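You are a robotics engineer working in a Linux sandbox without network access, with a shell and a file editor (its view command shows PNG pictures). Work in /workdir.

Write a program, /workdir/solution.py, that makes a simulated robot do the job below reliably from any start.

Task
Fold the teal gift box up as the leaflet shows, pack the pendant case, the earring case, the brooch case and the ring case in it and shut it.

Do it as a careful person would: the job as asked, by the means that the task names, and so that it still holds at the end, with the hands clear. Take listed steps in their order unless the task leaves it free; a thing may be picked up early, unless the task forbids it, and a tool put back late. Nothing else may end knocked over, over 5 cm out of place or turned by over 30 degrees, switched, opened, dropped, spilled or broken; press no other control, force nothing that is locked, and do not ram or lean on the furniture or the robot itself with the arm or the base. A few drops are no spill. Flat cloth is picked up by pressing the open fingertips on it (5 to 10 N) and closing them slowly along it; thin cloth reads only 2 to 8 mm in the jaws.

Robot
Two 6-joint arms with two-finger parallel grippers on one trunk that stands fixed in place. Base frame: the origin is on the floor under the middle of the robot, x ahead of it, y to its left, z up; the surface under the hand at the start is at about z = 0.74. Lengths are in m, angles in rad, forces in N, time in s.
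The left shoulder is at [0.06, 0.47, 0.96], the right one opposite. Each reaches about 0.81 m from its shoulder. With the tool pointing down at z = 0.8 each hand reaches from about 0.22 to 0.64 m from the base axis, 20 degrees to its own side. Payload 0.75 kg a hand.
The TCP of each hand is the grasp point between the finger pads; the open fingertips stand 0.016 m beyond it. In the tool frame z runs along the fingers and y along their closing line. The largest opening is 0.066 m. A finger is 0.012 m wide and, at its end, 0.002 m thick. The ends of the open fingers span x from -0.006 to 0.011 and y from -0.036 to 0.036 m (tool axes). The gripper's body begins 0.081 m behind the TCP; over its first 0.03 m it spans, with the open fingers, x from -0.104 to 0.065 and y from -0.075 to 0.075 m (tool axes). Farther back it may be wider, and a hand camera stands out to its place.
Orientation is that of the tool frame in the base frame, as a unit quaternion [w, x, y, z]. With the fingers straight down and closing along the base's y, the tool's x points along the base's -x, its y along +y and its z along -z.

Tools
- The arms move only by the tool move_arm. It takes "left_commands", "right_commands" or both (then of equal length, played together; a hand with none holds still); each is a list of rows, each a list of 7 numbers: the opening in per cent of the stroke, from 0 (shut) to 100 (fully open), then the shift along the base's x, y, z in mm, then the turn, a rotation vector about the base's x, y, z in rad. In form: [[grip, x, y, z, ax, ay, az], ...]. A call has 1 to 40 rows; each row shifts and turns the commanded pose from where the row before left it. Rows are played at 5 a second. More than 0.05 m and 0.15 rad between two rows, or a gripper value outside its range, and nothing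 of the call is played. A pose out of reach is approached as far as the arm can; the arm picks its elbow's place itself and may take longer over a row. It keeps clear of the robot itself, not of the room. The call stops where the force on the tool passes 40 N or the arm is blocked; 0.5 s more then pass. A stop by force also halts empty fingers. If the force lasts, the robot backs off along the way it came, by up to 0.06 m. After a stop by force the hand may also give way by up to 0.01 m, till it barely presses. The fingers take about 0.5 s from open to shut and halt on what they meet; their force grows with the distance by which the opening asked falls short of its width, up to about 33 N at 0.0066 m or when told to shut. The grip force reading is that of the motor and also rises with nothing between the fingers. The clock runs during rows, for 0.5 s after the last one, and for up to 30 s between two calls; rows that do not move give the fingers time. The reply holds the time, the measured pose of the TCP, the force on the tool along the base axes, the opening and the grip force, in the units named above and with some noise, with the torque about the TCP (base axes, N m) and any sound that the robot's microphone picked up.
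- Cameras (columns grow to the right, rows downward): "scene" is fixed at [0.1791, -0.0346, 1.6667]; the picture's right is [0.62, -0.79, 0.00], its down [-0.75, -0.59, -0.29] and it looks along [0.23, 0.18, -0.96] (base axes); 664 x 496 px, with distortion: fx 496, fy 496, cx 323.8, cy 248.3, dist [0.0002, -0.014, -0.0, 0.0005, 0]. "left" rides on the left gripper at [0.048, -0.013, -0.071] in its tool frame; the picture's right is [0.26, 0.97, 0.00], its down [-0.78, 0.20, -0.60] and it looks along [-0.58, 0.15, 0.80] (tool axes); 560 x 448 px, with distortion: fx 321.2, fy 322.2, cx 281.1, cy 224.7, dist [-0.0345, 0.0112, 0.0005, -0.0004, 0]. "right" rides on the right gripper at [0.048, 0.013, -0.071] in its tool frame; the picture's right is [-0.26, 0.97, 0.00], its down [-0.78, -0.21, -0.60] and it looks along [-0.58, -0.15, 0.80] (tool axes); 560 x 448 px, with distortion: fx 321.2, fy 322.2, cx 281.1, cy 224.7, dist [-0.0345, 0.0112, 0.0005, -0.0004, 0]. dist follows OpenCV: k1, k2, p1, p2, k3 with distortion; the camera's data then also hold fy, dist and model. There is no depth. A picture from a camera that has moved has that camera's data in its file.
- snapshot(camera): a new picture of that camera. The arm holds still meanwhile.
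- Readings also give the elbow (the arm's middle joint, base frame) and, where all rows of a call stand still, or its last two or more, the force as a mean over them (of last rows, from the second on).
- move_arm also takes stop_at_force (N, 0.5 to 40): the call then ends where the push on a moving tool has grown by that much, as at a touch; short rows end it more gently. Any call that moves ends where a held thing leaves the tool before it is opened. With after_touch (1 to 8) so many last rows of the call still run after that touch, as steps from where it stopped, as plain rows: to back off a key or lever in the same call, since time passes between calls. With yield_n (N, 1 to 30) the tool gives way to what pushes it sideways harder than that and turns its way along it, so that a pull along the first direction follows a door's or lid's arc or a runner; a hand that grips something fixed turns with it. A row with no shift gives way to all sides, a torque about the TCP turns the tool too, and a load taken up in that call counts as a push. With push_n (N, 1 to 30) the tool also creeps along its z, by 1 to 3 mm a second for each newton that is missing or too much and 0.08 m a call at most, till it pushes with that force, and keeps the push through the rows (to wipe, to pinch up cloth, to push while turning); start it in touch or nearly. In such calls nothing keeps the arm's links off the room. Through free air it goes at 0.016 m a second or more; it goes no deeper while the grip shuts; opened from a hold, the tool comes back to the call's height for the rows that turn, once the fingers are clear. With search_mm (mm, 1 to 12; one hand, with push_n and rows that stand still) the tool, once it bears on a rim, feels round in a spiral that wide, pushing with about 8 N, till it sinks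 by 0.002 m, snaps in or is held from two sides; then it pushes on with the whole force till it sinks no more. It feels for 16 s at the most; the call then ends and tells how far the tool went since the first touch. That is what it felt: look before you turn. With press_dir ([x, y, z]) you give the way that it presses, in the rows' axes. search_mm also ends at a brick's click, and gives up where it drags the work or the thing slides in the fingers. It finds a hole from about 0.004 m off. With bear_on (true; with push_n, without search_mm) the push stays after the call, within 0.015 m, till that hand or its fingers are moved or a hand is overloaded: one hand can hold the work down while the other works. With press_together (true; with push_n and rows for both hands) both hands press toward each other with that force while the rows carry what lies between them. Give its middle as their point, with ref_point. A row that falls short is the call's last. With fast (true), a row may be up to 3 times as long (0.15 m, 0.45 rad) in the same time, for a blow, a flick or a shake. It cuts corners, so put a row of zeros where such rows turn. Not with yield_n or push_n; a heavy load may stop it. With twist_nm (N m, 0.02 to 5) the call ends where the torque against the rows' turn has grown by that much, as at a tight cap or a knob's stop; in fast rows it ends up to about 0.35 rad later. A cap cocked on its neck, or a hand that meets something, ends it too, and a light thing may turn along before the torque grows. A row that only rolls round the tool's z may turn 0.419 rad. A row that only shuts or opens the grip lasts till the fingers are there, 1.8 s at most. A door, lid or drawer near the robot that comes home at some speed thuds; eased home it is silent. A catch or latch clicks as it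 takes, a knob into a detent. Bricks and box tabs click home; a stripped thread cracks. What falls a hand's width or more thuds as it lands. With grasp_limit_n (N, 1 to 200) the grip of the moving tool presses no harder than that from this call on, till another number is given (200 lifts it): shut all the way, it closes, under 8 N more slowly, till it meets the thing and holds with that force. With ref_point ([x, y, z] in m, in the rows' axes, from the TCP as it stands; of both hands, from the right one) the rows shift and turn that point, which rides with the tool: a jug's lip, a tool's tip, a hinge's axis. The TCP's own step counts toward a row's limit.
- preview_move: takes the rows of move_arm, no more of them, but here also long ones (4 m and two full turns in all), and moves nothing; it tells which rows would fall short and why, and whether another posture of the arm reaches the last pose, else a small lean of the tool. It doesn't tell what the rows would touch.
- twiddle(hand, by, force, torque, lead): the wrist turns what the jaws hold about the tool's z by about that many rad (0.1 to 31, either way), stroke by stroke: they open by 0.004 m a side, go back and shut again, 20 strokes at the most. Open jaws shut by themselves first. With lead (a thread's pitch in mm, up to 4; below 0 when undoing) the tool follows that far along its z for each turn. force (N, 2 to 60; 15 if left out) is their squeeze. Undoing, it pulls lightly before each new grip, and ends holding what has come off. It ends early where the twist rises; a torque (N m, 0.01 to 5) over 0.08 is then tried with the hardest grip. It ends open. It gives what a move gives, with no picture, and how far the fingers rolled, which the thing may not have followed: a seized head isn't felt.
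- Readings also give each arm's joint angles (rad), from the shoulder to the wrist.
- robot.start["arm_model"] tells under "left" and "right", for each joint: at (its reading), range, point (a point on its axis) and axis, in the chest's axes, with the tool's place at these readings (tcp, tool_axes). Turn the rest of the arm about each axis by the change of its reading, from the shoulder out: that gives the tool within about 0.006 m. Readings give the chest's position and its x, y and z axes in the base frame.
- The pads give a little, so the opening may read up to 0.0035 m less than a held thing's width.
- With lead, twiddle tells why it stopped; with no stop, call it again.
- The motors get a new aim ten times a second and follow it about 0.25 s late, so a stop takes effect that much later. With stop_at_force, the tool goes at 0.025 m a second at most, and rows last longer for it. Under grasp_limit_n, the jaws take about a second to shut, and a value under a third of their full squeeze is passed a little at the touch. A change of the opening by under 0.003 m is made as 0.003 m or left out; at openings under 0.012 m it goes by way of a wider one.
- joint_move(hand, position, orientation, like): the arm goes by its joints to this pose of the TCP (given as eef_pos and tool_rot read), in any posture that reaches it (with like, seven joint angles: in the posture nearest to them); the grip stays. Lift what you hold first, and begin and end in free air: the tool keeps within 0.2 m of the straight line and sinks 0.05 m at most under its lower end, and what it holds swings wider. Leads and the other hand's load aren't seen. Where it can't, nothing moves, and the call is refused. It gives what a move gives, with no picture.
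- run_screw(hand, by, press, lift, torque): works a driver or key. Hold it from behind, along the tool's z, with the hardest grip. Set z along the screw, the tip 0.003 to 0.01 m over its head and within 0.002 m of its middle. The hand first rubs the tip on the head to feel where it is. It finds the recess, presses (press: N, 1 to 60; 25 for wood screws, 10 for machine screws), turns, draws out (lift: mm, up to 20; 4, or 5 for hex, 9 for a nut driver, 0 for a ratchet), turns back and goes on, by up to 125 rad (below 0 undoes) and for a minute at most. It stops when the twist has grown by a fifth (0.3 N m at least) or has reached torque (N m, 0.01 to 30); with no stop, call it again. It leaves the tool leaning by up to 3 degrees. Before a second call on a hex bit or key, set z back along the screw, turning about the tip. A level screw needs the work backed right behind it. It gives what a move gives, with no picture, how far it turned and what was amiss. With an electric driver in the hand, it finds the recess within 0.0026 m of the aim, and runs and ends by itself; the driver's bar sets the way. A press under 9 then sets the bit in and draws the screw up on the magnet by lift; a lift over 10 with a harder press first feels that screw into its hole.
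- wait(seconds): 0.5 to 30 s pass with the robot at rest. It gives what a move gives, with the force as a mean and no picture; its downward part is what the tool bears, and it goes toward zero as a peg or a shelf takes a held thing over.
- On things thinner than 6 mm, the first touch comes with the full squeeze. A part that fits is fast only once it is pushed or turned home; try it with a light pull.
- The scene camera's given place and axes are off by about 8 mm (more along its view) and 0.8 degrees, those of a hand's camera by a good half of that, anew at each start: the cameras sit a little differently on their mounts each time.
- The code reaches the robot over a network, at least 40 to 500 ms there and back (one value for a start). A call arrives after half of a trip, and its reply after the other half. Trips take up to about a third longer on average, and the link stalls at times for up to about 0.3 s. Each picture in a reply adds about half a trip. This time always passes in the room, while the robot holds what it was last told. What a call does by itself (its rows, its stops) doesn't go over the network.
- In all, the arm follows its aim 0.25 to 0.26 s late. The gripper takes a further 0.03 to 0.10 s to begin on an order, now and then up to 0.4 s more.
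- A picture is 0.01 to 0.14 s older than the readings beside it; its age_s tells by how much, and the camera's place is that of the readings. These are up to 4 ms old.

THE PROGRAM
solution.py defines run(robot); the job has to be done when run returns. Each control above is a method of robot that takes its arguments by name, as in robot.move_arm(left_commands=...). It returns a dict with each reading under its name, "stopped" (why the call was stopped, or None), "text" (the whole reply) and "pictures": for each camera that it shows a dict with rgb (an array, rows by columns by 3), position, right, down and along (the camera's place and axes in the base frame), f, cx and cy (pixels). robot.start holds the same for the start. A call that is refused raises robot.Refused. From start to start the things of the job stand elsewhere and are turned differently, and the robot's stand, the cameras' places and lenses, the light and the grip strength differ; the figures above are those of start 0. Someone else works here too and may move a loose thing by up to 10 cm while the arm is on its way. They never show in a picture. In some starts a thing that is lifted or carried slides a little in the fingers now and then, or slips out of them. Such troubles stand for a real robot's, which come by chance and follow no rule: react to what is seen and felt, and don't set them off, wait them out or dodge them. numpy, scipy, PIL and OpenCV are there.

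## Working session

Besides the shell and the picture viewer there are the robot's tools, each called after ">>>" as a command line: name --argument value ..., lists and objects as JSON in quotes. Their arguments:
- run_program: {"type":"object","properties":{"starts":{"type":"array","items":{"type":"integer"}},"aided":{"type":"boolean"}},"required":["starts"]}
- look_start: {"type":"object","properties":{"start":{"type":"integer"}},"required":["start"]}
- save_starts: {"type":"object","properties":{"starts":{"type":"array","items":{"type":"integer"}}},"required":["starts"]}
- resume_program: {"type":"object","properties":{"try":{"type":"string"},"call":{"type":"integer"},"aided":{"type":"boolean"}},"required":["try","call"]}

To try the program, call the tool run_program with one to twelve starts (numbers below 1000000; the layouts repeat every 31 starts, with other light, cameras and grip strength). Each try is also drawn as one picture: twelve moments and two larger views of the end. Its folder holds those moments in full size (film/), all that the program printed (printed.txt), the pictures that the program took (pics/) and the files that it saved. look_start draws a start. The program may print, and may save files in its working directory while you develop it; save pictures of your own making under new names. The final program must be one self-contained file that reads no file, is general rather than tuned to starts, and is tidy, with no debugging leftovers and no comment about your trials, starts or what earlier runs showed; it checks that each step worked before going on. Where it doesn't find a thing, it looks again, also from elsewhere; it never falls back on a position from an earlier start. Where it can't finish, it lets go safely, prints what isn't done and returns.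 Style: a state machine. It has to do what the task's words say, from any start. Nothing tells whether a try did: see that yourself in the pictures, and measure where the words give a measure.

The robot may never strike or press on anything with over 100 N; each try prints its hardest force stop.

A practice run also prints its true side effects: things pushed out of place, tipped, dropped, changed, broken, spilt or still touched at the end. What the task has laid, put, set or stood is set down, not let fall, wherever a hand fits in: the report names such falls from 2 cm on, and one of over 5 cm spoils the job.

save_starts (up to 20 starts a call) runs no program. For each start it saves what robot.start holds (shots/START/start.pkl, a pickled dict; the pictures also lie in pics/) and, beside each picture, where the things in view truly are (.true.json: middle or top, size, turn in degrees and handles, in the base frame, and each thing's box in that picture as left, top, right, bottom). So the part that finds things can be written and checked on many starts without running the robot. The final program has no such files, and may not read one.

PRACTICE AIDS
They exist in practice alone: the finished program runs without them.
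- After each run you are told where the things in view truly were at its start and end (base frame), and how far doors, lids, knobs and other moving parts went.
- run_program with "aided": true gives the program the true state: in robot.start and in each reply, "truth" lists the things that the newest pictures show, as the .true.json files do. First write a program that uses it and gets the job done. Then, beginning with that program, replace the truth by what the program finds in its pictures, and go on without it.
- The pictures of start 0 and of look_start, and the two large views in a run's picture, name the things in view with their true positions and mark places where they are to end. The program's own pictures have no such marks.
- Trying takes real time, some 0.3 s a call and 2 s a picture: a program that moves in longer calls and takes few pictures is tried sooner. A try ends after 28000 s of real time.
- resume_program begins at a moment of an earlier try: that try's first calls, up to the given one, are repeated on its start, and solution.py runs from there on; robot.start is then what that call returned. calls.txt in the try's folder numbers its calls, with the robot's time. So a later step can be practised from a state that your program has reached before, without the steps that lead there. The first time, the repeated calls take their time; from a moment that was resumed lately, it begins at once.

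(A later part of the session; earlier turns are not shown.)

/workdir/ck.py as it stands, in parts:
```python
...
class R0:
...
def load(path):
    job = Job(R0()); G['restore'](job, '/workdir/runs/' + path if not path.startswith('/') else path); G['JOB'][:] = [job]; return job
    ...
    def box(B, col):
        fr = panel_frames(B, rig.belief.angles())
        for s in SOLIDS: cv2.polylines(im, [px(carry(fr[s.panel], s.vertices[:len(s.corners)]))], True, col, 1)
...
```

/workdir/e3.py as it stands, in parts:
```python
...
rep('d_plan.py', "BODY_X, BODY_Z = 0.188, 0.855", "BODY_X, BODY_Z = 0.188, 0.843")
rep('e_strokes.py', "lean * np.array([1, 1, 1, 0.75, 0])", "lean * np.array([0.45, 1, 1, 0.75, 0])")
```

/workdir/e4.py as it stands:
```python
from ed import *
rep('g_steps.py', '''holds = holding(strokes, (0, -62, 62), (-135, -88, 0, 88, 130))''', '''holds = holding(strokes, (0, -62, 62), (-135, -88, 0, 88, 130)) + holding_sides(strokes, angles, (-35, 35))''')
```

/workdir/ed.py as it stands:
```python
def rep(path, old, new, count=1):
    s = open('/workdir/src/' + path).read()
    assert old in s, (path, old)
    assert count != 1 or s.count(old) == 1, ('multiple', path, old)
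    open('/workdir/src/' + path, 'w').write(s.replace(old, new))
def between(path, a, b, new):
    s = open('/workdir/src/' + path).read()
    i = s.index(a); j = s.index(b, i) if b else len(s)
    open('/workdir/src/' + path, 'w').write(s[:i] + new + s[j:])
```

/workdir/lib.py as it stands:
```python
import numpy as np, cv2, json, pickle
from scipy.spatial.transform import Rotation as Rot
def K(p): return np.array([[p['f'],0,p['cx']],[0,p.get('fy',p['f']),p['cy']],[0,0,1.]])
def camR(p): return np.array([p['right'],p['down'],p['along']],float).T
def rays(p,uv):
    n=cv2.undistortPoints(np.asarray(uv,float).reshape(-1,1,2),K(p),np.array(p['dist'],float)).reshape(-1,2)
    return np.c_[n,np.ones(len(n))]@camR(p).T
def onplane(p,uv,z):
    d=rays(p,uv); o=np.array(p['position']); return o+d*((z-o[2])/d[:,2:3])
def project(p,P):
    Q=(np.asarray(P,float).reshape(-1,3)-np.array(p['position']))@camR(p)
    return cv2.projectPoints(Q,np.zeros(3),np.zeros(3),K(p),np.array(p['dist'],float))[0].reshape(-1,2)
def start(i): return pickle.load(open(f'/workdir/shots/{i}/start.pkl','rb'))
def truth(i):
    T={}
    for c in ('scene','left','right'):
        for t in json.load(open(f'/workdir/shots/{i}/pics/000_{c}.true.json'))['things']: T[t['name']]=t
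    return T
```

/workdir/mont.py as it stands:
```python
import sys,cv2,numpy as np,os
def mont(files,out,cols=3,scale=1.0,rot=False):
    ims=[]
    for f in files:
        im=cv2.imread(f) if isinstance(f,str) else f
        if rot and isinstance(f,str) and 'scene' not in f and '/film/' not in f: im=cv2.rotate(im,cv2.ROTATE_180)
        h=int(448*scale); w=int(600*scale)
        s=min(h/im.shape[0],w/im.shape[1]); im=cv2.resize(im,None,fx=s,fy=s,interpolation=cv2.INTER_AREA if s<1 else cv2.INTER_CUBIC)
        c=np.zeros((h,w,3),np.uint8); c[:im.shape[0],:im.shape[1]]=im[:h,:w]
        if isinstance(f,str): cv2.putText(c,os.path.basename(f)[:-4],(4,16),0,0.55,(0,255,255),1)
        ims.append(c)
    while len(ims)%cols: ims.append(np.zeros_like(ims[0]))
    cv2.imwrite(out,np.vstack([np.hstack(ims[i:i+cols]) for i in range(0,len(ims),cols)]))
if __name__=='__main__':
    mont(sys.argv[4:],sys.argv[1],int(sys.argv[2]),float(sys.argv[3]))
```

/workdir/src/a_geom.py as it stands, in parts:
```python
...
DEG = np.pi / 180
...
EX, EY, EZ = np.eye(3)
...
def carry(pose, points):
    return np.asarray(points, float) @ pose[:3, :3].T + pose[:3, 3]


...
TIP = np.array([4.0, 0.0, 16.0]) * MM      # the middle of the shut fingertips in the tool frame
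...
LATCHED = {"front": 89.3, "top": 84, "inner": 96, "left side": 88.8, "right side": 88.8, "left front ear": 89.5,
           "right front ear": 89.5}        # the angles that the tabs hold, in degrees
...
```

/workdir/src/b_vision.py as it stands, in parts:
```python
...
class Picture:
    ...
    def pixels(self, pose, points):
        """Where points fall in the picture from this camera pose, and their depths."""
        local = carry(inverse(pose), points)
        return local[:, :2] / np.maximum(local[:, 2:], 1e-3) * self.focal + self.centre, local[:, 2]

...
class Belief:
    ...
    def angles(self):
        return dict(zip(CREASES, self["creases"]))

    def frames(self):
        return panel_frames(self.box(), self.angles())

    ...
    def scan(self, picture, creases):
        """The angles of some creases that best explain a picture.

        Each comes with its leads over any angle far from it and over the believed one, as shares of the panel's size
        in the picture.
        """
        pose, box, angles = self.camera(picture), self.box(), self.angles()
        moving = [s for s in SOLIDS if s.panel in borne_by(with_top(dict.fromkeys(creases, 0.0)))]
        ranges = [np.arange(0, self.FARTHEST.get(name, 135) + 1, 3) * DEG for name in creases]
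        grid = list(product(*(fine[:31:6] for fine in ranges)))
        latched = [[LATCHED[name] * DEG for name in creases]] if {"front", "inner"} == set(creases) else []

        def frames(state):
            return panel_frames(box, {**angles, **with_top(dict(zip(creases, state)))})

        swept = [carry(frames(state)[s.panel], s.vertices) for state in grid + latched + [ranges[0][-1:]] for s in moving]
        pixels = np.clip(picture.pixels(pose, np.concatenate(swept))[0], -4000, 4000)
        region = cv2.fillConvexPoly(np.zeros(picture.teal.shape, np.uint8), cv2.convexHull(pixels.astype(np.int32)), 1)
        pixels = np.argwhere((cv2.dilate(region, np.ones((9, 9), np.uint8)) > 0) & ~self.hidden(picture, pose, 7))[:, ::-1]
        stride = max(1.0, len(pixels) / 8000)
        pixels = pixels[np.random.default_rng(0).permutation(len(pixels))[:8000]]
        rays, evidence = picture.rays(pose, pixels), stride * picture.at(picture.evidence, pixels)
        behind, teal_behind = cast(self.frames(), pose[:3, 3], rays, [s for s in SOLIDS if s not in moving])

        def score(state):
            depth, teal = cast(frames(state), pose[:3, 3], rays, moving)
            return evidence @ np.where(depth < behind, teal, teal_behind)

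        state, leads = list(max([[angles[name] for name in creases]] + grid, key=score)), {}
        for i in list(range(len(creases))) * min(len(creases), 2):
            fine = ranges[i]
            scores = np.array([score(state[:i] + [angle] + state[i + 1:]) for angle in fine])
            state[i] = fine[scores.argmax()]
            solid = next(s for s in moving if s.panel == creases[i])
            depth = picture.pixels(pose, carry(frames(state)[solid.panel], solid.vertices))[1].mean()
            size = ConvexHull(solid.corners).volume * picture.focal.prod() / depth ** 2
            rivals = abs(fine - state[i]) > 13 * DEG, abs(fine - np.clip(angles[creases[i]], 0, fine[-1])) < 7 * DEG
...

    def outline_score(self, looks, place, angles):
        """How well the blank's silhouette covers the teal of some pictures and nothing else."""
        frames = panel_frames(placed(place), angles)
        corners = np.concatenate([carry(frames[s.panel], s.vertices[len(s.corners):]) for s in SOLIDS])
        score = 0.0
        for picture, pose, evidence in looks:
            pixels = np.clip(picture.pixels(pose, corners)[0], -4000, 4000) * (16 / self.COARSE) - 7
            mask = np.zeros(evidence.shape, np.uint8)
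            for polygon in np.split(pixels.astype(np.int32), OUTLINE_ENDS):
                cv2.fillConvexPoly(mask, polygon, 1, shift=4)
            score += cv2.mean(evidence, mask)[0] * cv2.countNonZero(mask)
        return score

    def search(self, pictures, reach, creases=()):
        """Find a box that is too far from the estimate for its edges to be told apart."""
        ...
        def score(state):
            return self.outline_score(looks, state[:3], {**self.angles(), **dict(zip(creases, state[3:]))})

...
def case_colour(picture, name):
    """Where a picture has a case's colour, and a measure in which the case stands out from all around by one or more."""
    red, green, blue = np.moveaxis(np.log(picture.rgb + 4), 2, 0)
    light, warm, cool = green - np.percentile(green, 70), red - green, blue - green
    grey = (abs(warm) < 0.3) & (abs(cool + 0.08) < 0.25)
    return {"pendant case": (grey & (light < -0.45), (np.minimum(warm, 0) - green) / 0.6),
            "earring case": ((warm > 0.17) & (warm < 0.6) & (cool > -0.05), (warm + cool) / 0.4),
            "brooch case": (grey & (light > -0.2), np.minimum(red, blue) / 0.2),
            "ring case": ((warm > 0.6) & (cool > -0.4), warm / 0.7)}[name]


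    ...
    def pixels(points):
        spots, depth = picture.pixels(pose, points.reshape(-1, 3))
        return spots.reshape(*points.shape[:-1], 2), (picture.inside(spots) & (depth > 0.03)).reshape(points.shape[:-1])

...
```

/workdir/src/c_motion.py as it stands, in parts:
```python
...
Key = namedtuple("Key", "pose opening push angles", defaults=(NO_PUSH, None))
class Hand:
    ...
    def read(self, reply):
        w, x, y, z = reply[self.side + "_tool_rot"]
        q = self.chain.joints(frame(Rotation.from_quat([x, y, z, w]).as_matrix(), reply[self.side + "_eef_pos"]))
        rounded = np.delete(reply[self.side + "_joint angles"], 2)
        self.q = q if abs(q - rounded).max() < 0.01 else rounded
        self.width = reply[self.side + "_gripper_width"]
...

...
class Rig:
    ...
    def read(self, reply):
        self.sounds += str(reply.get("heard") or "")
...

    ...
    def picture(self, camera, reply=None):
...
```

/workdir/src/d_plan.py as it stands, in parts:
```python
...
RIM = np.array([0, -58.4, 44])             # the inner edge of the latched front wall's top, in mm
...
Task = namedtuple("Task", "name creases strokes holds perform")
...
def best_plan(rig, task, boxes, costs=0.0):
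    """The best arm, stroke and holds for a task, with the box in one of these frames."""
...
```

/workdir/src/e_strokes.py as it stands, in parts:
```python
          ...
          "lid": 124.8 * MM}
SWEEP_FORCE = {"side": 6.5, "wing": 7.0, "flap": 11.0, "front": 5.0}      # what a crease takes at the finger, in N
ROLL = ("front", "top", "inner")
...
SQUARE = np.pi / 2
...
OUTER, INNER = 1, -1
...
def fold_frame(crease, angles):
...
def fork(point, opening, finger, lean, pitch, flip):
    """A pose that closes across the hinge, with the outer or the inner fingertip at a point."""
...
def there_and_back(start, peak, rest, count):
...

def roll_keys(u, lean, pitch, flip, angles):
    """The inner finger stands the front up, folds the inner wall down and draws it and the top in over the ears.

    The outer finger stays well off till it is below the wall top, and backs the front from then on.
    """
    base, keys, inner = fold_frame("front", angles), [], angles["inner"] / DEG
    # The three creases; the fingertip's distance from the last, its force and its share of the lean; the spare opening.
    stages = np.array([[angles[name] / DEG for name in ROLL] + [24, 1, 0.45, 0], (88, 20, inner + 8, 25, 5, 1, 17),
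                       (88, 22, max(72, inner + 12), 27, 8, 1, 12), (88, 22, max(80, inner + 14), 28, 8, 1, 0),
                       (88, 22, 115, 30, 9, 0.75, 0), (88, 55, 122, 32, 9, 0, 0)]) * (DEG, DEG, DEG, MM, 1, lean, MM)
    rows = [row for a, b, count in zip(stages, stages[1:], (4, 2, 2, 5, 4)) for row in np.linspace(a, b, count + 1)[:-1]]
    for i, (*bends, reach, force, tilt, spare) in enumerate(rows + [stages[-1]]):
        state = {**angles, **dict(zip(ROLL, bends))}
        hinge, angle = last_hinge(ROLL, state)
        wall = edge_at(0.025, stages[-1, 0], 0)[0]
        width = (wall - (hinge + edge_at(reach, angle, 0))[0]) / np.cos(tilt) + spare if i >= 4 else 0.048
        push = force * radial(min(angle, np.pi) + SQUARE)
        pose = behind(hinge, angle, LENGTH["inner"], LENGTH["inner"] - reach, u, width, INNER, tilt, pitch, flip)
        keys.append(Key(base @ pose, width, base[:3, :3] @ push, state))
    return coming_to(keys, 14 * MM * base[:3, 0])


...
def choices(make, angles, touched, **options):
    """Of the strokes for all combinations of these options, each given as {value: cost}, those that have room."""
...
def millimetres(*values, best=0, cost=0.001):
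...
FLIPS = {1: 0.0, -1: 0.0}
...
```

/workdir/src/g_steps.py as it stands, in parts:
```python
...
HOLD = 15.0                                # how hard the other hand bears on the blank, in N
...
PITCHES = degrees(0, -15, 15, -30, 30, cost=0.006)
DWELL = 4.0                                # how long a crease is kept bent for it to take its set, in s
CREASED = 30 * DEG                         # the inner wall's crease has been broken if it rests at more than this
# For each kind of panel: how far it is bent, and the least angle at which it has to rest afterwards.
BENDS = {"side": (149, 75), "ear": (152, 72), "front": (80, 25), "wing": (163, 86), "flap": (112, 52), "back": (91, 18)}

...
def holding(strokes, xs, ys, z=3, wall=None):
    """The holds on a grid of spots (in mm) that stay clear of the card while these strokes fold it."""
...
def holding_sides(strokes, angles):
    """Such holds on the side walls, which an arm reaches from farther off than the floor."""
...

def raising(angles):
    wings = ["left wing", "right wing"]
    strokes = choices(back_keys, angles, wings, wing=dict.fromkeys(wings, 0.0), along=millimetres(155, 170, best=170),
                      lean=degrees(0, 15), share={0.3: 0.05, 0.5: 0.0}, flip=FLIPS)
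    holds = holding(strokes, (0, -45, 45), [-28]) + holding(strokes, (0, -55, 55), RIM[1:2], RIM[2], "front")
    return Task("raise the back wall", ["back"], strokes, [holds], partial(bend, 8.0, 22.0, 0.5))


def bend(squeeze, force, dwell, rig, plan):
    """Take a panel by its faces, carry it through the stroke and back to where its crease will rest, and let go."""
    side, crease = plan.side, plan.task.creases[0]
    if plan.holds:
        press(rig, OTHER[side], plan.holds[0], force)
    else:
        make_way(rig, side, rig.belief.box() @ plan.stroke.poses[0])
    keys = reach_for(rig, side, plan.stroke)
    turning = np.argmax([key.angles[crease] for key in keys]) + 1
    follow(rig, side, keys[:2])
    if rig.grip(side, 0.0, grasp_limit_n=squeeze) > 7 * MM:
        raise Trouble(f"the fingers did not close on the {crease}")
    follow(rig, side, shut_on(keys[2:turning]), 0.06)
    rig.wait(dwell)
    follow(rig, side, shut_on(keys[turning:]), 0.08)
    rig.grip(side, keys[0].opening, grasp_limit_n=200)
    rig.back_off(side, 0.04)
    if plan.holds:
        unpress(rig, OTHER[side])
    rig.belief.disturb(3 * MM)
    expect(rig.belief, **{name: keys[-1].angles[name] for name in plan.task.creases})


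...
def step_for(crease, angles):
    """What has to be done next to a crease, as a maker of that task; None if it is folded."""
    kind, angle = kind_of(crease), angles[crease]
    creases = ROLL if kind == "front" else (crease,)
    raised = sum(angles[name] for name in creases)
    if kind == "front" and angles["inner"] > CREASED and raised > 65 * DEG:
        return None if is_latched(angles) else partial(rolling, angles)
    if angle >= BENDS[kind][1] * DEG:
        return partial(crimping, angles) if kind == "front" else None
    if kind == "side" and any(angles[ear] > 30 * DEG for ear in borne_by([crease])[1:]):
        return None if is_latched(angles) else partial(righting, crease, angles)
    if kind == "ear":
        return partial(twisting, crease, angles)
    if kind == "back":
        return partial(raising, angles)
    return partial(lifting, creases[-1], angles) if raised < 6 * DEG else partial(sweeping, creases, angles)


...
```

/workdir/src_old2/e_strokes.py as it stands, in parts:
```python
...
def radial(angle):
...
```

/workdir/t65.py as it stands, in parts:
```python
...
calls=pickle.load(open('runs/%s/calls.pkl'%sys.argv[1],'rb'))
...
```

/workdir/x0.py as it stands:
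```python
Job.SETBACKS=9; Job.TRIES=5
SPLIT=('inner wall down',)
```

```bash
cd /workdir; cat > t69.py <<'E'
from ck import *
for s in (10,11,16,18,20,21,22,23,29,30,32,38):
    n=[l.split()[0] for l in open('runs/081_start%d/log.txt'%s) if 'PLAN' in l and 'raise the back' in l and l.rstrip().endswith(')]')][0]
    job=load('081_start%d/ck_%s.pkl'%(s,n)); rig=job.rig; A=rig.belief.angles()
    t=raising(A); out=[]
    for holds in (t.holds[0], holding_sides(t.strokes,A), holding(t.strokes,(0,-45,45),[-28,-10])):
        b=best_plan(rig,t._replace(holds=[holds]),rig.belief.box()[None])
        out.append('%d %.2f %s'%(len(holds),b.score,b.stroke and (b.side[0],b.stroke.make.args[0][0],np.round(carry(b.holds[0].poses[0],TIP)*1000).astype(int).tolist())))
    print(s,n,out)
E
python3 t69.py
```

```text
10 496 ["204 0.33 ('l', 'l', [52, -50, 45])", "20 0.31 ('l', 'l', [86, -25, 27])", "35 0.09 ('l', 'l', [45, -5, 5])"]
11 516 ["205 0.30 ('l', 'l', [52, -50, 45])", "20 0.25 ('l', 'l', [86, -25, 27])", '37 -inf None']
16 536 ["206 0.34 ('l', 'l', [59, -49, 45])", "20 0.36 ('l', 'l', [86, -25, 27])", "39 0.06 ('l', 'l', [45, -5, 5])"]
18 564 ["204 0.27 ('l', 'l', [55, -49, 43])", '20 -inf None', '35 -inf None']
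20 489 ["205 0.34 ('l', 'l', [56, -49, 45])", "20 0.35 ('l', 'l', [86, -25, 27])", '37 -inf None']
21 537 ["206 0.34 ('l', 'l', [56, -49, 45])", "20 0.34 ('l', 'l', [86, 0, 29])", '39 -inf None']
22 576 ["205 0.30 ('l', 'r', [-60, -51, 44])", "20 0.25 ('l', 'r', [-86, -25, 27])", '37 -inf None']
23 518 ["206 0.21 ('l', 'l', [52, -50, 45])", "20 0.14 ('l', 'l', [86, 0, 29])", '39 -inf None']
29 552 ["205 0.32 ('l', 'l', [56, -49, 45])", "20 0.32 ('l', 'l', [86, 0, 29])", '37 -inf None']
30 569 ["205 0.28 ('l', 'r', [-49, -51, 45])", "20 0.25 ('l', 'r', [-86, 0, 29])", '37 -inf None']
32 526 ["206 0.31 ('l', 'l', [54, -49, 45])", "20 0.29 ('l', 'l', [86, -25, 27])", '39 -inf None']
38 502 ["204 0.32 ('l', 'l', [54, -49, 45])", "20 0.29 ('l', 'l', [86, 0, 29])", '35 -inf None']
```

```bash
cd /workdir; cat t65.py; python3 - <<'E'
import pickle,numpy as np
np.set_printoptions(precision=1,suppress=True,linewidth=200)
C=pickle.load(open('/workdir/runs/081_start38/calls.pkl','rb'))
for n,name,kw,r in C:
    if 676<=n<=686:
        t=r.get('truth') or []; t=t['things'] if isinstance(t,dict) else t
        T={x['name']:x for x in t}; b=T.get('teal gift box')
        print(n,name,{k[0]:len(v) for k,v in kw.items() if 'commands' in k}, 'L',np.array(r.get('left_eef_pos',[0]))*1000,np.array(r.get('left_ft_force',[0])),'R',np.array(r.get('right_eef_pos',[0]))*1000,np.array(r.get('right_ft_force',[0])), b and (b['centre'],b['yaw'],b['tilt']), [T.get('teal gift box '+k,{}).get('now') for k in ('back wall','lid','lid flap')], r.get('heard') or '')
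E
python3 mont.py m.jpg 3 0.8 runs/081_start38/o663.jpg runs/081_start38/o683.jpg runs/081_start38/o686.jpg
```

```text
from ck import *
np.set_printoptions(precision=2)
calls=pickle.load(open('runs/%s/calls.pkl'%sys.argv[1],'rb'))
for n,name,kw,r in calls:
    if int(sys.argv[2])<=n<=int(sys.argv[3]) and 'left_eef_pos' in r:
        print(n,name[:5],{k[0]:len(v) for k,v in kw.items() if 'comm' in k},*[(np.round(np.array(r[s+'_eef_pos'])*1000).astype(int).tolist(),np.delete(r[s+'_joint angles'],2).round(2).tolist(),np.round(r[s+'_ft_force']).astype(int).tolist()) for s in SIDES],(r.get('stopped') or '')[11:17])
676 move_arm {'r': 3, 'l': 3} L [313.9 134.8 794.6] [-2.9  2.2  2.7] R [316.7  14.2 802.6] [ 2.3  5.1 -3.6] ([0.308, 0.084, 0.741], 1.0, 0) [86.4, 89.0, 89.0] 
677 move_arm {'r': 5} L [313.7 135.3 794.2] [-2.8  2.1  2.5] R [316.7 -21.2 834.5] [ 2.8  3.8 -2.1] ([0.308, 0.084, 0.741], 1.0, 0) [86.5, 89.3, 88.8] 
678 move_arm {'l': 7} L [316.8 130.2 793.7] [-5.8  8.5 16.8] R [316.3 -21.9 834.4] [ 3.   3.3 -3.4] ([0.308, 0.084, 0.741], 1.0, 0) [90.9, 92.2, 88.1] 
679 move_arm {'l': 9} L [316.  135.2 800.5] [ 3.8 -4.7 -2.7] R [316.1 -22.2 834.7] [ 1.7  3.6 -2.3] ([0.308, 0.084, 0.741], 1.0, 0) [86.6, 90.6, 88.1] 
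680 move_arm {'l': 3} L [330.5 136.9 848.7] [-0.5  0.4 -2.5] R [316.  -22.4 834.9] [ 1.7  3.3 -2.4] ([0.314, 0.075, 0.741], -1.0, 0) [73.5, 62.5, 86.1] 
681 move_arm {'r': 18} L [331.7 136.2 851.3] [ 0.9 -0.1 -3.2] R [ 310.9 -418.9  908.7] [ 4.   1.6 -0.1] ([0.314, 0.075, 0.741], -1.0, 0) [72.9, 62.4, 86.1] 
682 move_arm {'l': 5} L [242.1  64.2 865.3] [ 0.   2.1 -1. ] R [ 309.9 -419.9  908.8] [ 3.8  0.7 -1.2] ([0.278, 0.039, 0.741], 15.0, 0) [76.0, 63.3, 86.0] 
683 snapshot {} L [0] [0] R [0] [0] ([0.278, 0.039, 0.741], 15.0, 0) [76.0, 63.3, 86.0] 
684 move_arm {'l': 17} L [312.6 419.6 905.8] [ 4.8 -0.6  0.7] R [ 308.4 -420.6  908.8] [ 2.7  1.  -1.9] ([0.299, 0.06, 0.741], 4.0, 0) [40.5, 50.2, 86.1] 
685 move_arm {'r': 21} L [312.  420.9 905.9] [ 3.5 -1.7 -0.6] R [298.  -43.2 829.1] [1.  0.4 1.9] ([0.299, 0.06, 0.741], 4.0, 0) [None, None, 86.1] 
686 snapshot {} L [0] [0] R [0] [0] ([0.299, 0.06, 0.741], 4.0, 0) [None, None, 86.1] 
```

View /workdir/m.jpg

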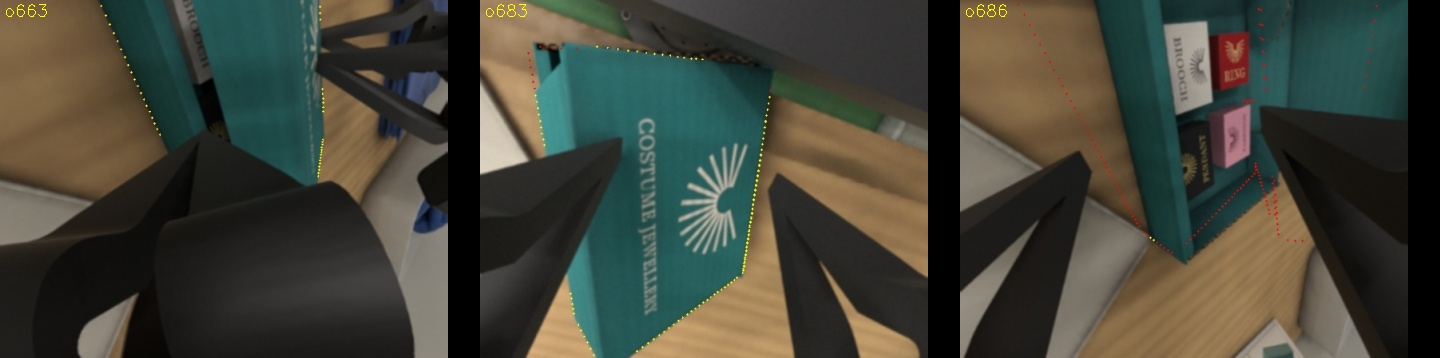

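```bash
cd /workdir; n=$(grep "PLAN.*the flap" runs/081_start38/log.txt | head -1 | awk '{print $1}'); W=150 ./L $n 502 081_start38 | grep -vE "bear|f \[0\]" | head -36; for d in runs/08[01]_start*; do grep "PLAN.*shut" -A8 $d/log.txt | grep " f \[" | head -1 | grep -o "flap [0-9]*" | tr '\n' ' '; done
```

```text
352 look l ok 149/175 0.98 B 397 125 y-68.0 Lw 24 ['Lw 27(14,4)'] | y-68 t0 Lw 24 
352 PLAN 13s lift the flap left 0.33 [0.0, 0.0, 1.0] [] 2 [367.1 154.8 -48. ]
354 look s ok 321/346 0.97 B 397 125 y-68.1 | y-68 t0 flap 0? 
354 PLAN 12s lift the flap left 0.33 [0.0, 0.0, 1.0] [] 2 [366.8 155. -48.1]
356 look l ok 71/73 0.99 B 397 125 y-68.2 | y-68 t0 flap 0? 
358 grip 15 l [-89 2 21] miss [-2.1 2.2 -0.1] F [-1 1 5] w 2.3 | y-69 t0 flap 0?
360 grip 200 l [-122 -43 22] miss [-1.4 3.6 -0.2] F [0 0 1] w 30.1 | y-48 t0 flap 0?
363 look l ok 116/132 0.98 B 367 155 y-48.5 | y-48 t0 flap 0? 
363 PLAN 2s lift the right wing left 0.17 [0.015, 0.0, 1.0] [] 
366 look l ok 74/108 0.99 B 367 156 y-48.7 | y-48 t0 Rw 0 
378 grip 10.0 l [ 89 165 3] miss [1.3 0.6 2.1] F [ 6 2 24] w 50.8 | y-49 t0 Rw 0
379 f [50] l [ 84 165 16] miss [1.1 0.5 2.2] F [ 8 2 29] w 45.3 | y-49 t0 Rw 51
380 grip 200 l [ 84 164 16] miss [1.3 0.4 2.6] F [ 9 1 24] w 46.0 | y-49 t0 Rw 22
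381 f [50] l [ 90 162 47] miss [-0.9 -1.8 -1. ] F [ 0 0 -3] w 66.0 | y-48 t0 Rw 22
383 look l ok 151/159 0.98 B 365 157 y-48.3 Rw 21 ['Rw 18(10,0)'] | y-48 t0 Rw 22 
383 PLAN 3s lift the flap left 0.39 [0.0, 0.0, 1.0] [] 
385 look l ok 53/53 0.99 B 366 157 y-48.3 | y-48 t0 flap 0 
397 grip 10.0 l [ -3 239 4] miss [-2.6 3.1 2. ] F [-1 3 20] w 49.7 | y-48 t0 flap 0
398 f [50] l [ -2 220 9] miss [ -2.1 -10.1 -5.5] F [ 4 1 16] w 13.1 | y-48 t0 flap 4
399 grip 200 l [ -3 223 9] miss [-2.7 -8.1 -5.3] F [ 1 4 17] w 14.7 | y-48 t0 flap 4
400 f [50] l [ -1 239 51] miss [-0.9 0. 1.7] F [-1 0 -3] w 66.0 | y-48 t0 flap 5
402 look l ok 78/79 0.99 B 366 155 y-48.4 flap 2 ['flap 0(6,5)'] | y-48 t0 flap 5 
402 PLAN 3s lift the flap left 0.31 [0.0, 0.0, 1.0] [] 
404 look l ok 53/53 0.99 B 366 155 y-48.4 | y-48 t0 flap 5 
417 grip 10.0 l [ 1 237 4] miss [1.3 0.9 1.3] F [ 4 4 26] w 49.9 | y-48 t0 flap 5
418 f [50] l [ 2 230 16] miss [ 1.8 -0.4 1.7] F [ 5 9 18] w 43.9 | y-48 t0 flap 54
419 grip 200 l [ 2 230 16] miss [ 1.6 -0.2 1.9] F [ 7 9 22] w 45.3 | y-48 t0 flap 24
420 f [50] l [ 0 239 52] miss [-0.4 -0.1 2.8] F [ 2 1 -2] w 65.5 | y-48 t0 flap 24
422 look l ok 77/78 0.99 B 362 153 y-48.1 flap 24 ['flap 36(1,1)'] | y-48 t0 flap 24 
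422 PLAN 22s fold the left wing up left 0.17 [2.845, 0.0, 0.559, 0.0, 1.0] [([52, 144, 19], [0.384, 5.76, 4.712])] 5 [287.1 108.1 -88.1]
424 look s ok 230/279 0.99 B 362 153 y-48.1 | y-48 t0 Lw 23 
424 PLAN 20s fold the right wing up right 0.17 [2.845, 0.0, 0.559, 0.0, -1.0] [([-54, 150, 19], [0.0, 0.0, 3.142])] 9 [ 317.2 243.2 -138.1]
426 look l ok 74/77 0.99 B 361 153 y-48.0 | y-48 t0 Rw 22? 
427 f [22] l [-87 -1 23] miss [-0.3 -0.7 1. ] F [1 0 3] w 30.6 | y-48 t0 Rw 22?
428 grip 15 l [-88 -1 20] miss [-0.8 -1.1 -1.3] F [-1 0 4] w 2.1 | y-48 t0 Rw 22?
430 grip 200 l [-95 115 24] miss [0.6 0.5 1.5] F [0 0 0] w 30.1 | y-137 t0 Rw 22?
flap 66 flap 60 flap 63 flap 61 flap 58 flap 63 flap 68 flap 69 flap 70 flap 63 flap 57 flap 68 flap 64 flap 78 flap 61 flap 58 flap 67 flap 86 
```

```bash
cd /workdir; n=$(grep "PLAN.*fold the flap" runs/081_start38/log.txt | tail -1 | awk '{print $1}'); W=170 ./L $n $((n+26)) 081_start38 | head -16; echo; for d in runs/08[01]_start*; do awk '/PLAN.*fold the flap/{p=1; plan=$0} p&&/ h \[/{s=s" "$NF} p&&/choose/&&s{match(plan,/up [a-z]+ [-0-9.]+ \[[^]]*\]/); print substr(plan,RSTART+3,RLENGTH-3), s; s=""; p=0}' $d/log.txt | sed "s/^/${d#runs/08}: /"; done; grep "PLAN.*shut" -A32 runs/081_start23/log.txt | grep -o "bk.* flap [0-9]*" | tr '\n' ';' | cut -c1-600
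```

```text
470 look r ok 196/201 0.97 B 316 240 y-135.3 Rw 101 ['Rw 102(5,2)'] | y-135 t0 Rw 101 
470 PLAN 1s fold the flap up right 0.14 [1.955, 0.015, 0.384, 0.524, -1.0] [([-34, 120, 19], [0.0, 0.0, 3.142])] 
473 look l ok 32/37 1.00 B 315 242 y-135.5 | y-135 t0 flap 24 
476 f [23] l [-30 119 4] miss [ 0.1 -0.8 1.4] F [ 0 -2 22] w 0.0 | y-135 t0 flap 24
477 bear 15.0 l [-30 119 5] miss [ 0.2 -0.9 1.5] F [ 1 -2 12] w 0.0 | y-135 t0 flap 24
479 look r ok 41/45 0.99 B 316 241 y-135.4 | y-135 t0 flap 24 
480 f [23] r [ 15 249 17] miss [ 0.2 -1.3 -1.3] F [10 0 2] w 29.9 | y-135 t0 flap 24
484 h [112] r [ 18 191 30] miss [ 3.4 -18.8 -1.8] F [5 3 4] w 30.4 | y-136 t0 flap 145
486 h [53] r [ 14 233 25] miss [-1.5 1.3 1.4] F [0 0 1] w 29.9 | y-136 t0 flap 86
491 look r ok 178/182 0.97 B 315 242 y-136.2 flap 87 ['flap 90(7,28)'] | y-136 t0 flap 86 
491 PLAN 3s raise the back wall left 0.23 [0.17, 0.0, 0.5, 1.0] [([58, -57, 59], [0.785, -1.047, 3.142])] 5 [375.2 167.2 -86.2]
493 look s ok 246/328 0.96 B 315 242 y-136.2 | y-136 t0 bk -0 
493 PLAN 2s raise the back wall left 0.23 [0.17, 0.0, 0.5, 1.0] [([58, -57, 59], [0.785, -1.047, 3.142])] 5 [375.3 167.2 -86.2]
495 look l ok 83/89 0.98 B 317 241 y-136.4 | y-136 t0 bk -0 
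496 f [-1] l [-86 -2 21] miss [ 0.7 -2.1 -0.3] F [-1 1 2] w 31.1 | y-136 t0 bk -0
END 814 {'lift the flap': 2, 'pack the pendant case': 2, 'shut the lid': 6} ['the pendant case has moved', 'the box is not to be seen', 'it did not work to shut the lid']

0_start11: left 0.18 [1.955, 0.0, 0.559, 0.262, 1.0]  110 66
0_start16: right 0.37 [1.955, 0.015, 0.559, 0.0, -1.0]  103 61
0_start19: right 0.25 [1.955, 0.015, 0.384, 0.262, -1.0]  109 63
0_start20: right 0.36 [1.955, 0.015, 0.559, 0.0, -1.0]  101 61
0_start25: right 0.34 [1.955, 0.0, 0.559, 0.0, -1.0]  94 59
0_start27: right 0.36 [1.955, 0.015, 0.559, 0.0, -1.0]  104 63
0_start29: left 0.16 [1.955, 0.0, 0.559, 0.262, 1.0]  116 68
1_start10: left 0.33 [1.955, 0.0, 0.559, 0.0, 1.0]  118 69
1_start11: right 0.35 [1.955, 0.015, 0.384, 0.0, -1.0]  117 70
1_start16: right 0.38 [1.955, 0.015, 0.559, 0.0, -1.0]  105 63
1_start18: right 0.04 [1.955, 0.015, 0.559, 0.0, -1.0]  169 100
1_start18: right 0.26 [1.955, 0.015, 0.559, 0.0, -1.0]  98 57
1_start20: right 0.34 [1.955, 0.0, 0.559, 0.0, -1.0]  112 68
1_start21: right 0.38 [1.955, 0.015, 0.559, 0.0, -1.0]  111 67
1_start22: right 0.18 [1.955, -0.015, 0.384, 0.0, -1.0]  111 64
1_start23: left 0.28 [1.955, -0.015, 0.384, 0.0, 1.0]  134 78
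1_start29: right 0.38 [1.955, 0.015, 0.559, 0.0, -1.0]  101 61
1_start30: right 0.31 [1.955, -0.015, 0.559, 0.0, -1.0]  100 58
1_start32: right 0.38 [1.955, 0.015, 0.559, 0.0, -1.0]  115 67
1_start38: right 0.14 [1.955, 0.015, 0.384, 0.524, -1.0]  145 86
bk 32 lid -0? flap 78;bk 32 lid -0 flap 78;bk 32 lid -0 flap 78;bk 91 lid 48 flap 78;bk 91 lid 49 flap 78;bk 91 lid 62 flap 78;bk 91 lid 62 flap 78;bk 91 lid 62 flap 78;bk 91 lid 62 flap 91;bk 91 lid 62 flap 96;bk 91 lid 60 flap 106;bk 91 lid 60 flap 110;bk 91 lid 60 flap 118;bk 91 lid 60 flap 124;bk 91 lid 70 flap 123;bk 91 lid 74 flap 122;bk 86 lid 85 flap 90;bk 86 lid 85 flap 90;bk 90 flap 87 ['lid 90(0,0) bk 90(73,0) flap 36(0,0)'] | T 318 -43 741 y-37 t0 bk 87 lid 96 flap 84;bk 87 flap 87 ['lid 90(0,0) bk 90(38,0) flap 63(0,0)'] | T 318 -43 741 y-37 t0 bk 87? lid 96 flap 84;bk 90 flap 87 
```

```bash
cd /workdir; cat > t70.py <<'E'
import sys,re,glob
# roll attempts, compact: true front/top/inner after each logged part
for d in sorted(glob.glob('runs/%s*'%sys.argv[1])):
    L=open(d+'/log.txt').read().split('\n'); idx=[i for i,l in enumerate(L) if 'PLAN' in l and 'inner wall down' in l]
    for i in idx:
        j=next((k for k in range(i+1,len(L)) if 'choose' in L[k] or 'PLAN' in L[k] or L[k].startswith('END')),len(L)); S=L[i:j]
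        if not any(' h [' in l or 'missed' in l for l in S): continue
        ok=sum(l.count('click') for l in S if '!' in l)
        if len(sys.argv)>2 and ok>=2: continue
        H=[l for l in S if ' h [' in l]
        tr=['/'.join(re.findall(r'(?:fr|top|in) (-?\d+)',l.split('|')[1])) for l in H]
        look=[l for l in S[:S.index(H[0])] if ' look ' in l][-1] if H else ''
        print(d[5:].replace('_start','/'),L[i].split()[0],*re.search(r'down (\w)\w+ (\S+) \[(.*?)\]',L[i]).groups(),re.search(r'\[\((\[.*?\])',L[i]).group(1),'from','/'.join(re.findall(r'(?:fr|top|in) (-?\d+)',look.split('|')[-1])[:3]),' '.join(tr),[re.search(r' w (\S+)',x).group(1) for x in S if ' grip  ' in x][:5:2],'ck',ok,[l[4:40] for l in S if 'TROUBLE' in l] or '')
E
python3 t70.py 081 | sed "s/'//g; s/, /,/g"
```

```text
081/10 276 r 0.16 -0.045,0.559,-0.262,1.0 [-91,10,41] from 33/11/46 33/11/46 62/13/56 89/18/71 91/22/85 91/24/92 90/25/101 90/26/105 90/26/124 91/44/123 91/58/121 [8.0,8.0,8.4] ck 2 
081/11 278 r 0.17 -0.045,0.559,-0.262,1.0 [-93,10,41] from 31/11/48 33/11/51 60/14/59 74/18/76 76/22/90 78/22/98 82/25/107 86/25/116 90/24/131 91/36/129 91/47/125 [9.0,9.9,8.7] ck 2 
081/16 269 l 0.18 0.03,0.559,0.524,1.0 [94,4,41] from 38/12/1 40/15/3 70/17/4 98/50/7 99/55/7 99/57/7 100/61/4 99/60/4 [] ck 0 [TROUBLE the left hand was stopped: s]
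081/16 326 l 0.13 0.0,0.559,0.524,1.0 [94,-4,41] from 33/30/27 33/30/27 55/33/30 83/42/36 89/43/53 90/42/63 91/40/73 91/40/83 89/42/97 89/54/108 90/62/118 [8.2,8.2,8.5] ck 2 
081/18 336 r -0.03 -0.045,0.559,-0.524,1.0 [-92,4,41] from 35/10/46 36/10/47 64/12/56 84/16/69 86/22/91 87/23/95 88/24/103 89/26/108 89/33/114 90/40/123 91/50/123 [8.1,8.3,8.3] ck 2 
081/20 267 r 0.18 -0.045,0.559,-0.262,1.0 [-91,29,41] from 33/12/47 34/12/49 58/15/60 70/21/78 71/24/92 73/24/98 76/26/102 78/16/113 87/24/122 91/30/132 91/41/128 [8.8,8.0,8.4] ck 2 
081/21 249 l 0.16 0.03,0.559,0.524,1.0 [95,-4,41] from 37/12/1 36/17/3 69/17/4 98/43/9 99/56/9 99/58/9 99/60/8 99/62/8 99/64/7 99/67/6 98/70/5 [0.0,0.0] ck 0 
081/21 290 l 0.13 0.0,0.559,0.524,1.0 [97,4,40] from   [] ck 0 [TROUBLE the fingers missed the wall]
081/21 321 l 0.07 0.0,0.559,0.524,1.0 [97,23,42] from 40/39/12 40/39/12 62/42/12 81/49/13 83/58/26 84/58/34 89/57/38 90/49/79 88/52/94 89/61/107 90/68/112 [8.2,8.2,8.4] ck 2 
081/22 343 r -0.06 -0.045,0.559,-0.524,-1.0 [-25,44,19] from 33/11/47 34/11/48 62/14/57 78/18/73 80/22/86 86/22/96 87/21/102 89/24/114 89/30/116 90/40/123 91/59/121 [8.0,8.0,8.4] ck 2 
081/23 313 r 0.11 -0.015,0.559,-0.262,-1.0 [-93,4,41] from 36/10/46 38/10/47 63/12/54 82/16/66 84/21/87 83/22/93 88/23/106 90/23/110 90/28/124 91/41/124 91/50/123 [8.1,8.4,8.4] ck 2 
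081/29 281 r 0.16 -0.045,0.559,-0.262,1.0 [-93,10,40] from 32/12/47 33/12/48 58/14/58 72/20/75 46/13/55 54/13/55 54/13/55 54/13/55 57/12/54 68/10/42 79/8/32 [5.0,5.0] ck 0 
081/29 325 r 0.08 -0.045,0.559,-0.262,1.0 [-94,2,43] from 36/9/41 37/10/44 62/13/52 81/18/67 84/23/87 85/24/97 85/22/109 89/24/124 90/28/126 90/45/123 91/51/123 [8.4,8.4,8.2] ck 2 
081/30 286 r -0.07 -0.045,0.559,-0.524,-1.0 [-25,44,19] from 31/13/48 31/13/49 57/17/61 68/23/83 74/25/88 77/26/98 54/15/57 53/15/57 58/12/55 69/10/46 76/10/39 [6.1,4.8] ck 0 
081/30 352 r -0.01 -0.045,0.559,-0.262,-1.0 [-90,4,42] from 38/7/43 39/7/45 66/7/57 90/7/76 88/7/87 86/7/93 88/7/101 89/7/109 89/7/115 90/7/124 91/7/123 [8.2,8.2,8.5] ck 2 
081/32 309 r 0.17 -0.045,0.559,-0.262,1.0 [-93,2,44] from 30/12/48 31/12/49 56/14/58 70/20/76 71/24/92 72/23/100 77/24/104 79/19/111 89/23/130 91/32/131 91/43/127 [8.4,8.1,8.4] ck 2 
081/38 281 r 0.11 -0.045,0.559,-0.262,-1.0 [-91,4,41] from 33/11/48 33/11/48 60/14/59 76/20/78 79/23/93 80/25/98 83/26/107 87/26/118 90/26/129 91/34/130 91/44/126 [8.3,8.3,8.3] ck 2 
```

```bash
cd /workdir; W=230 ./L 240 262 081_start16 | grep -E "look|PLAN| h " | cut -c1-230 | head -7; echo; W=230 ./L 222 249 081_start21 | grep -E "look|PLAN| h " | tail -6; echo; grep -B7 "TROUBLE the box is not" runs/081_start11/log.txt | grep -E "look|TROUBLE" | sed -E 's/ T [0-9]+ [-0-9]+ 74[12]//' | cut -c1-170
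```

```text
241 look r ok 151/164 0.98 B 400 127 y-118.9 in 19 ['in 15(1,0)'] | y-119 t0 fr -0 top 9 in -1 Ls 80 Rs 82 LF 86 RF 86 OFF [('top', 0, '9'), ('in', 19, '-1')]
243 look l ok 140/144 0.97 B 400 127 y-118.9 in 8 ['in 9(29,10)'] | y-119 t0 fr -0 top 9 in -1 Ls 80 Rs 82 LF 86 RF 86 OFF [('top', 3, '9'), ('in', 8, '-1')]
243 PLAN 1s fold the front up left 0.17 [1.396, 0.03, 0.384, 0.524, 1.0] [([94, -4, 41], [0.0, 0.175, 0.0, 1.0])] 
245 look r ok 129/142 0.98 B 401 127 y-118.9 | y-119 t0 fr -0 top 9 in -1 Ls 80? Rs 82 LF 86 RF 86 OFF [('top', 0, '9'), ('in', 11, '-1')]
255 look l ok 46/54 0.99 B 399 122 y-117.9 | y-119 t0 fr 0 top 9 in -1 Ls 80 Rs 80 LF 86 RF 86 OFF [('top', -2, '9'), ('in', 13, '-1')]
260 h [80, 5, 20] l [-29 -58 82] miss [ 0.8 -2.9 -1.8] F [ 1 -7 3] w 30.3 | y-121 t0 fr 68 top 24 in 8 Ls 80 Rs 80 LF 86 RF 86
262 h [30, 5, 20] l [ -29 -112 51] miss [ 1. -0.2 -1.2] F [0 1 2] w 29.9 | y-121 t0 fr 38 top 12 in 1 Ls 80 Rs 80 LF 86 RF 86

227 look r ok 144/160 0.98 B 414 115 y-116.7 | y-116 t0 fr -0 top 10 in -1 Ls 82? Rs 83 LF 87 RF 86 OFF [('top', -2, '10'), ('in', 10, '-1')]
235 look l ok 39/50 0.99 B 415 111 y-115.8 | y-116 t0 fr 0 top 10 in -1 Ls 82 Rs 80 LF 87 RF 86 OFF [('top', -3, '10'), ('in', 12, '-1')]
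240 h [80, 4, 19] l [-30 -59 85] miss [-0.1 -2.3 0.4] F [ 1 -6 1] w 30.4 | T 418 110 745 y-120 t2 fr 68 top 22 in 6 Ls 82 Rs 81 LF 87 RF 86
242 h [30, 4, 19] l [ -30 -112 50] miss [-0.1 0.4 0. ] F [0 1 2] w 30.0 | y-120 t0 fr 38 top 12 in 1 Ls 82 Rs 79 LF 87 RF 86
249 look l ok 160/199 0.98 B 416 110 y-117.2 fr 0 in 53 ['fr 0(36,70) in 54(25,61)'] | y-117 t0 fr 37 top 12 in 1 Ls 82 Rs 80 LF 87 RF 86 OFF [('fr', 0, '37'), ('in', 53, '1')]
249 PLAN 2s fold the inner wall down left 0.16 [0.03, 0.559, 0.524, 1.0] [([95, -4, 41], [0.0, 0.175, 0.0, 1.0]), ([77, -53, 56], [0.96, -0.524, 1.571])] 

344  look l ok 151/162 0.98 B 367 141 y-47.9   | y-48 t0 Lw 0? 
346  look l FAIL 87/150 0.99 B 367 141 y-47.9   | y-48 t0 Lw 0 
347  look s FAIL 0/0 0.00 B 367 141 y-47.9   | y-48 t0 Lw 0 
347 TROUBLE the box is not to be seen
472  look l ok 37/41 0.99 B 324 225 y-168.5   | y-168 t0 flap 19? 
474  look l FAIL 70/125 0.99 B 324 225 y-168.5   | y-168 t0 flap 19 
475  look s FAIL 0/0 0.00 B 324 225 y-168.5   | y-168 t0 flap 19 
475 TROUBLE the box is not to be seen
```

```bash
cd /workdir; cp -r src src_old4; cat pp.py; cat > /tmp/e5.py <<'E'
import sys; sys.path.insert(0,'/workdir')
from ed import *
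between('b_vision.py','        ranges = [np.arange(0, self.FARTHEST','        def frames(state):','''        ranges = [np.arange(0, self.FARTHEST.get(name, 135) + 1, 3) * DEG for name in creases]
        believed = tuple(np.clip(angles[name], 0, fine[-1]) for name, fine in zip(creases, ranges))
        grid = [believed, *product(*(fine[:34:(1, 2, 6)[len(creases) - 1]] for fine in ranges))]
        grid += [tuple(LATCHED[name] * DEG for name in creases)] if {"front", "inner"} == set(creases) else []

''')
rep('b_vision.py','''for state in grid + latched + [ranges[0][-1:]] for s in moving]''','''for state in grid + [ranges[0][-1:]] for s in moving]''')
between('b_vision.py','        state, leads = list(max(','    def outline_score','''        tried = {state: score(state) for state in grid}
        for i in list(range(len(creases))) * 2:
            best = max(tried, key=tried.get)
            tried.update({state: score(state) for angle in ranges[i]
                          for state in [(*best[:i], angle, *best[i + 1:])] if state not in tried})
        states, scores, readings = np.array(list(tried)), np.array(list(tried.values())), {}
        best = states[scores.argmax()]
        for name, angle, before, values in zip(creases, best, believed, states.T):
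            solid = next(s for s in moving if s.panel == name)
            depth = picture.pixels(pose, carry(frames(best)[name], solid.vertices))[1].mean()
            size = ConvexHull(solid.corners).volume * picture.focal.prod() / depth ** 2
            rivals = abs(values - angle) > 13 * DEG, abs(values - before) < 7 * DEG
            readings[name] = angle, *((scores.max() - scores[rival].max()) / size for rival in rivals)
        return readings

''')
rep('b_vision.py','(np.minimum(warm, 0) - green) / 0.6','(2.5 * np.minimum(warm + 0.1, 0) - green) / 0.6')
rep('g_steps.py','''    holds = holding(strokes, (0, -45, 45), [-28]) + holding(strokes, (0, -55, 55), RIM[1:2], RIM[2], "front")
    return Task("raise the back wall", ["back"], strokes, [holds], partial(bend, 8.0, 22.0, 0.5))''','''    holds = holding(strokes, (0, -55, 55), RIM[1:2], RIM[2], "front")
    for hold in holds:                         # held by its front rim alone, the box may tip
        hold.cost += 0.2
    holds += holding(strokes, (0, -45, 45), [-28]) + holding_sides(strokes, angles)
    return Task("raise the back wall", ["back", "lid"], strokes, [holds], partial(bend, 8.0, 25.0, 0.5))''')
rep('e_strokes.py','"flap": 11.0','"flap": 8.5')
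rep('g_steps.py','"flap": (112, 52)','"flap": (112, 46)')
rep('e_strokes.py','''def roll_keys(''','''def easing_keys(u, pitch, flip, angles):
    """The fingers take the flap by its faces and bend it back."""
    base = fold_frame("flap", angles)

    def key(angle, over=0.0):
        point = (0.012 + over) * radial(angle) + u * EZ
        return Key(base @ fork(point, 0.0, OUTER, SQUARE - angle, pitch, flip), 0.026, angles={**angles, "flap": angle})

    return [key(angles["flap"], 0.04)] + [key(angle) for angle in there_and_back(angles["flap"], 44 * DEG, 64 * DEG, 7)]


def roll_keys(''')
rep('g_steps.py','''def raising(angles):''','''def easing(angles):
    strokes = choices(easing_keys, angles, ["flap"], u=millimetres(0, -15, 15), pitch=PITCHES, flip=FLIPS)
    holds = holding(strokes, (0, -30, 30), (120, 140, 160))
    return Task("ease the flap back", ["flap"], strokes, [holds], partial(bend, 200.0, HOLD, DWELL))


def raising(angles):''')
rep('g_steps.py','''    turning = np.argmax([key.angles[crease] for key in keys]) + 1
''','''    turning = np.argmax([abs(key.angles[crease] - keys[0].angles[crease]) for key in keys]) + 1
''')
rep('g_steps.py','''    if angle >= BENDS[kind][1] * DEG:
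''','''    if kind == "flap" and angle > SLACK and angles["back"] + angles["lid"] < 12 * DEG:
        return partial(easing, angles)
    if angle >= BENDS[kind][1] * DEG:
''')
rep('g_steps.py','''# For each kind of panel''','''SLACK = 77 * DEG                           # a flap that rests at more would not hold the shut lid by its spring
# For each kind of panel''')
E
python3 /tmp/e5.py; ./mk.sh x0.py
```

```text
from ck import *
import glob, json, os
from PIL import Image
def pictures_of(run):
    d='/workdir/runs/'+run; C=pickle.load(open(d+'/calls.pkl','rb')); fs=sorted(f for f in glob.glob(d+'/pics/*.png') if '/000_' not in f)
    r=R0(); rig=Rig(r); out={}; k=0; T={}
    def mk(f,cam):
        data=json.load(open(f[:-4]+'.json')); data['rgb']=np.array(Image.open(f).convert('RGB'))
        return Picture(cam,data,J,W)
    first=True
    for n,name,kw,rep in C:
        if name!='snapshot' and 'left_eef_pos' in rep:
            rig.read(rep)
        if name=='snapshot':
            J={s:h.q for s,h in rig.hands.items()}; W={s:h.width for s,h in rig.hands.items()}
            t=rep.get('truth'); t=t['things'] if isinstance(t,dict) else t or []
            T={**T,**{x['name']:x for x in t}}
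            assert kw['camera'] in fs[k], (n,fs[k])
            out[n]=(lambda f=fs[k],cam=kw['camera'],J=J,W=W: Picture(cam,{**json.load(open(f[:-4]+'.json')),'rgb':np.array(Image.open(f).convert('RGB'))},J,W), kw['camera'], T); k+=1
    # start pictures: joints from the camera's place
    starts=[]
    for cam in ('left','right','scene'):
        data=json.load(open(d+'/pics/000_%s.json'%cam)); data['rgb']=np.array(Image.open(d+'/pics/000_%s.png'%cam).convert('RGB')); starts.append((cam,data))
    s0=lib.start(0); J={}
    for cam,data in starts[:2]:
        r0=Rig(R0()); p0=r0.picture(cam,s0); mount=inverse(Chain(cam).pose(r0.hands[cam].q))@p0.given
        given=Picture(cam,data,{},{}).given; J[cam]=Chain(cam).joints(given@inverse(mount))
    return [Picture(c,dt,J,{'left':.066,'right':.066}) for c,dt in starts], out, C
def first_look(starts):
    B=Belief()
    for p in starts[:2]: B.fit_tips(p)
    B.guess('place',find_blank(B,starts),[0.02,0.02,0.06]); [B.fit_box(p) for p in starts]
    return B
THE=G['THEIRS']
def true_belief(B0,T):
    B=Belief(); B.restore(B0.state()); b=T['teal gift box']
    B.guess('place',[b['centre'][0],b['centre'][1],b['yaw']*DEG],[1e-5,1e-5,1e-5])
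    for k in CREASES:
        t=T.get('teal gift box '+THE.get(k,k))
        B.guess(k,t['now']*DEG if t else 0,0.3*DEG if t else 5*DEG)
    return B
def free_fit(B0,p,T):
    B=true_belief(B0,T); c=B.cov
    for name in ('left','right','left camera','right camera','scene camera'):
        B.guess(name,B[name],1e-6)
    B.JITTER=np.array([0.008]*3+[0.03]*3); B.guess('jitter',0,B.JITTER)
    ok=B.fit_box(p)
    if not ok: return None
    i=B.part['jitter']; return B.camera(p), B.cov[np.ix_(i,i)], B['jitter'].copy(), B.quality
```

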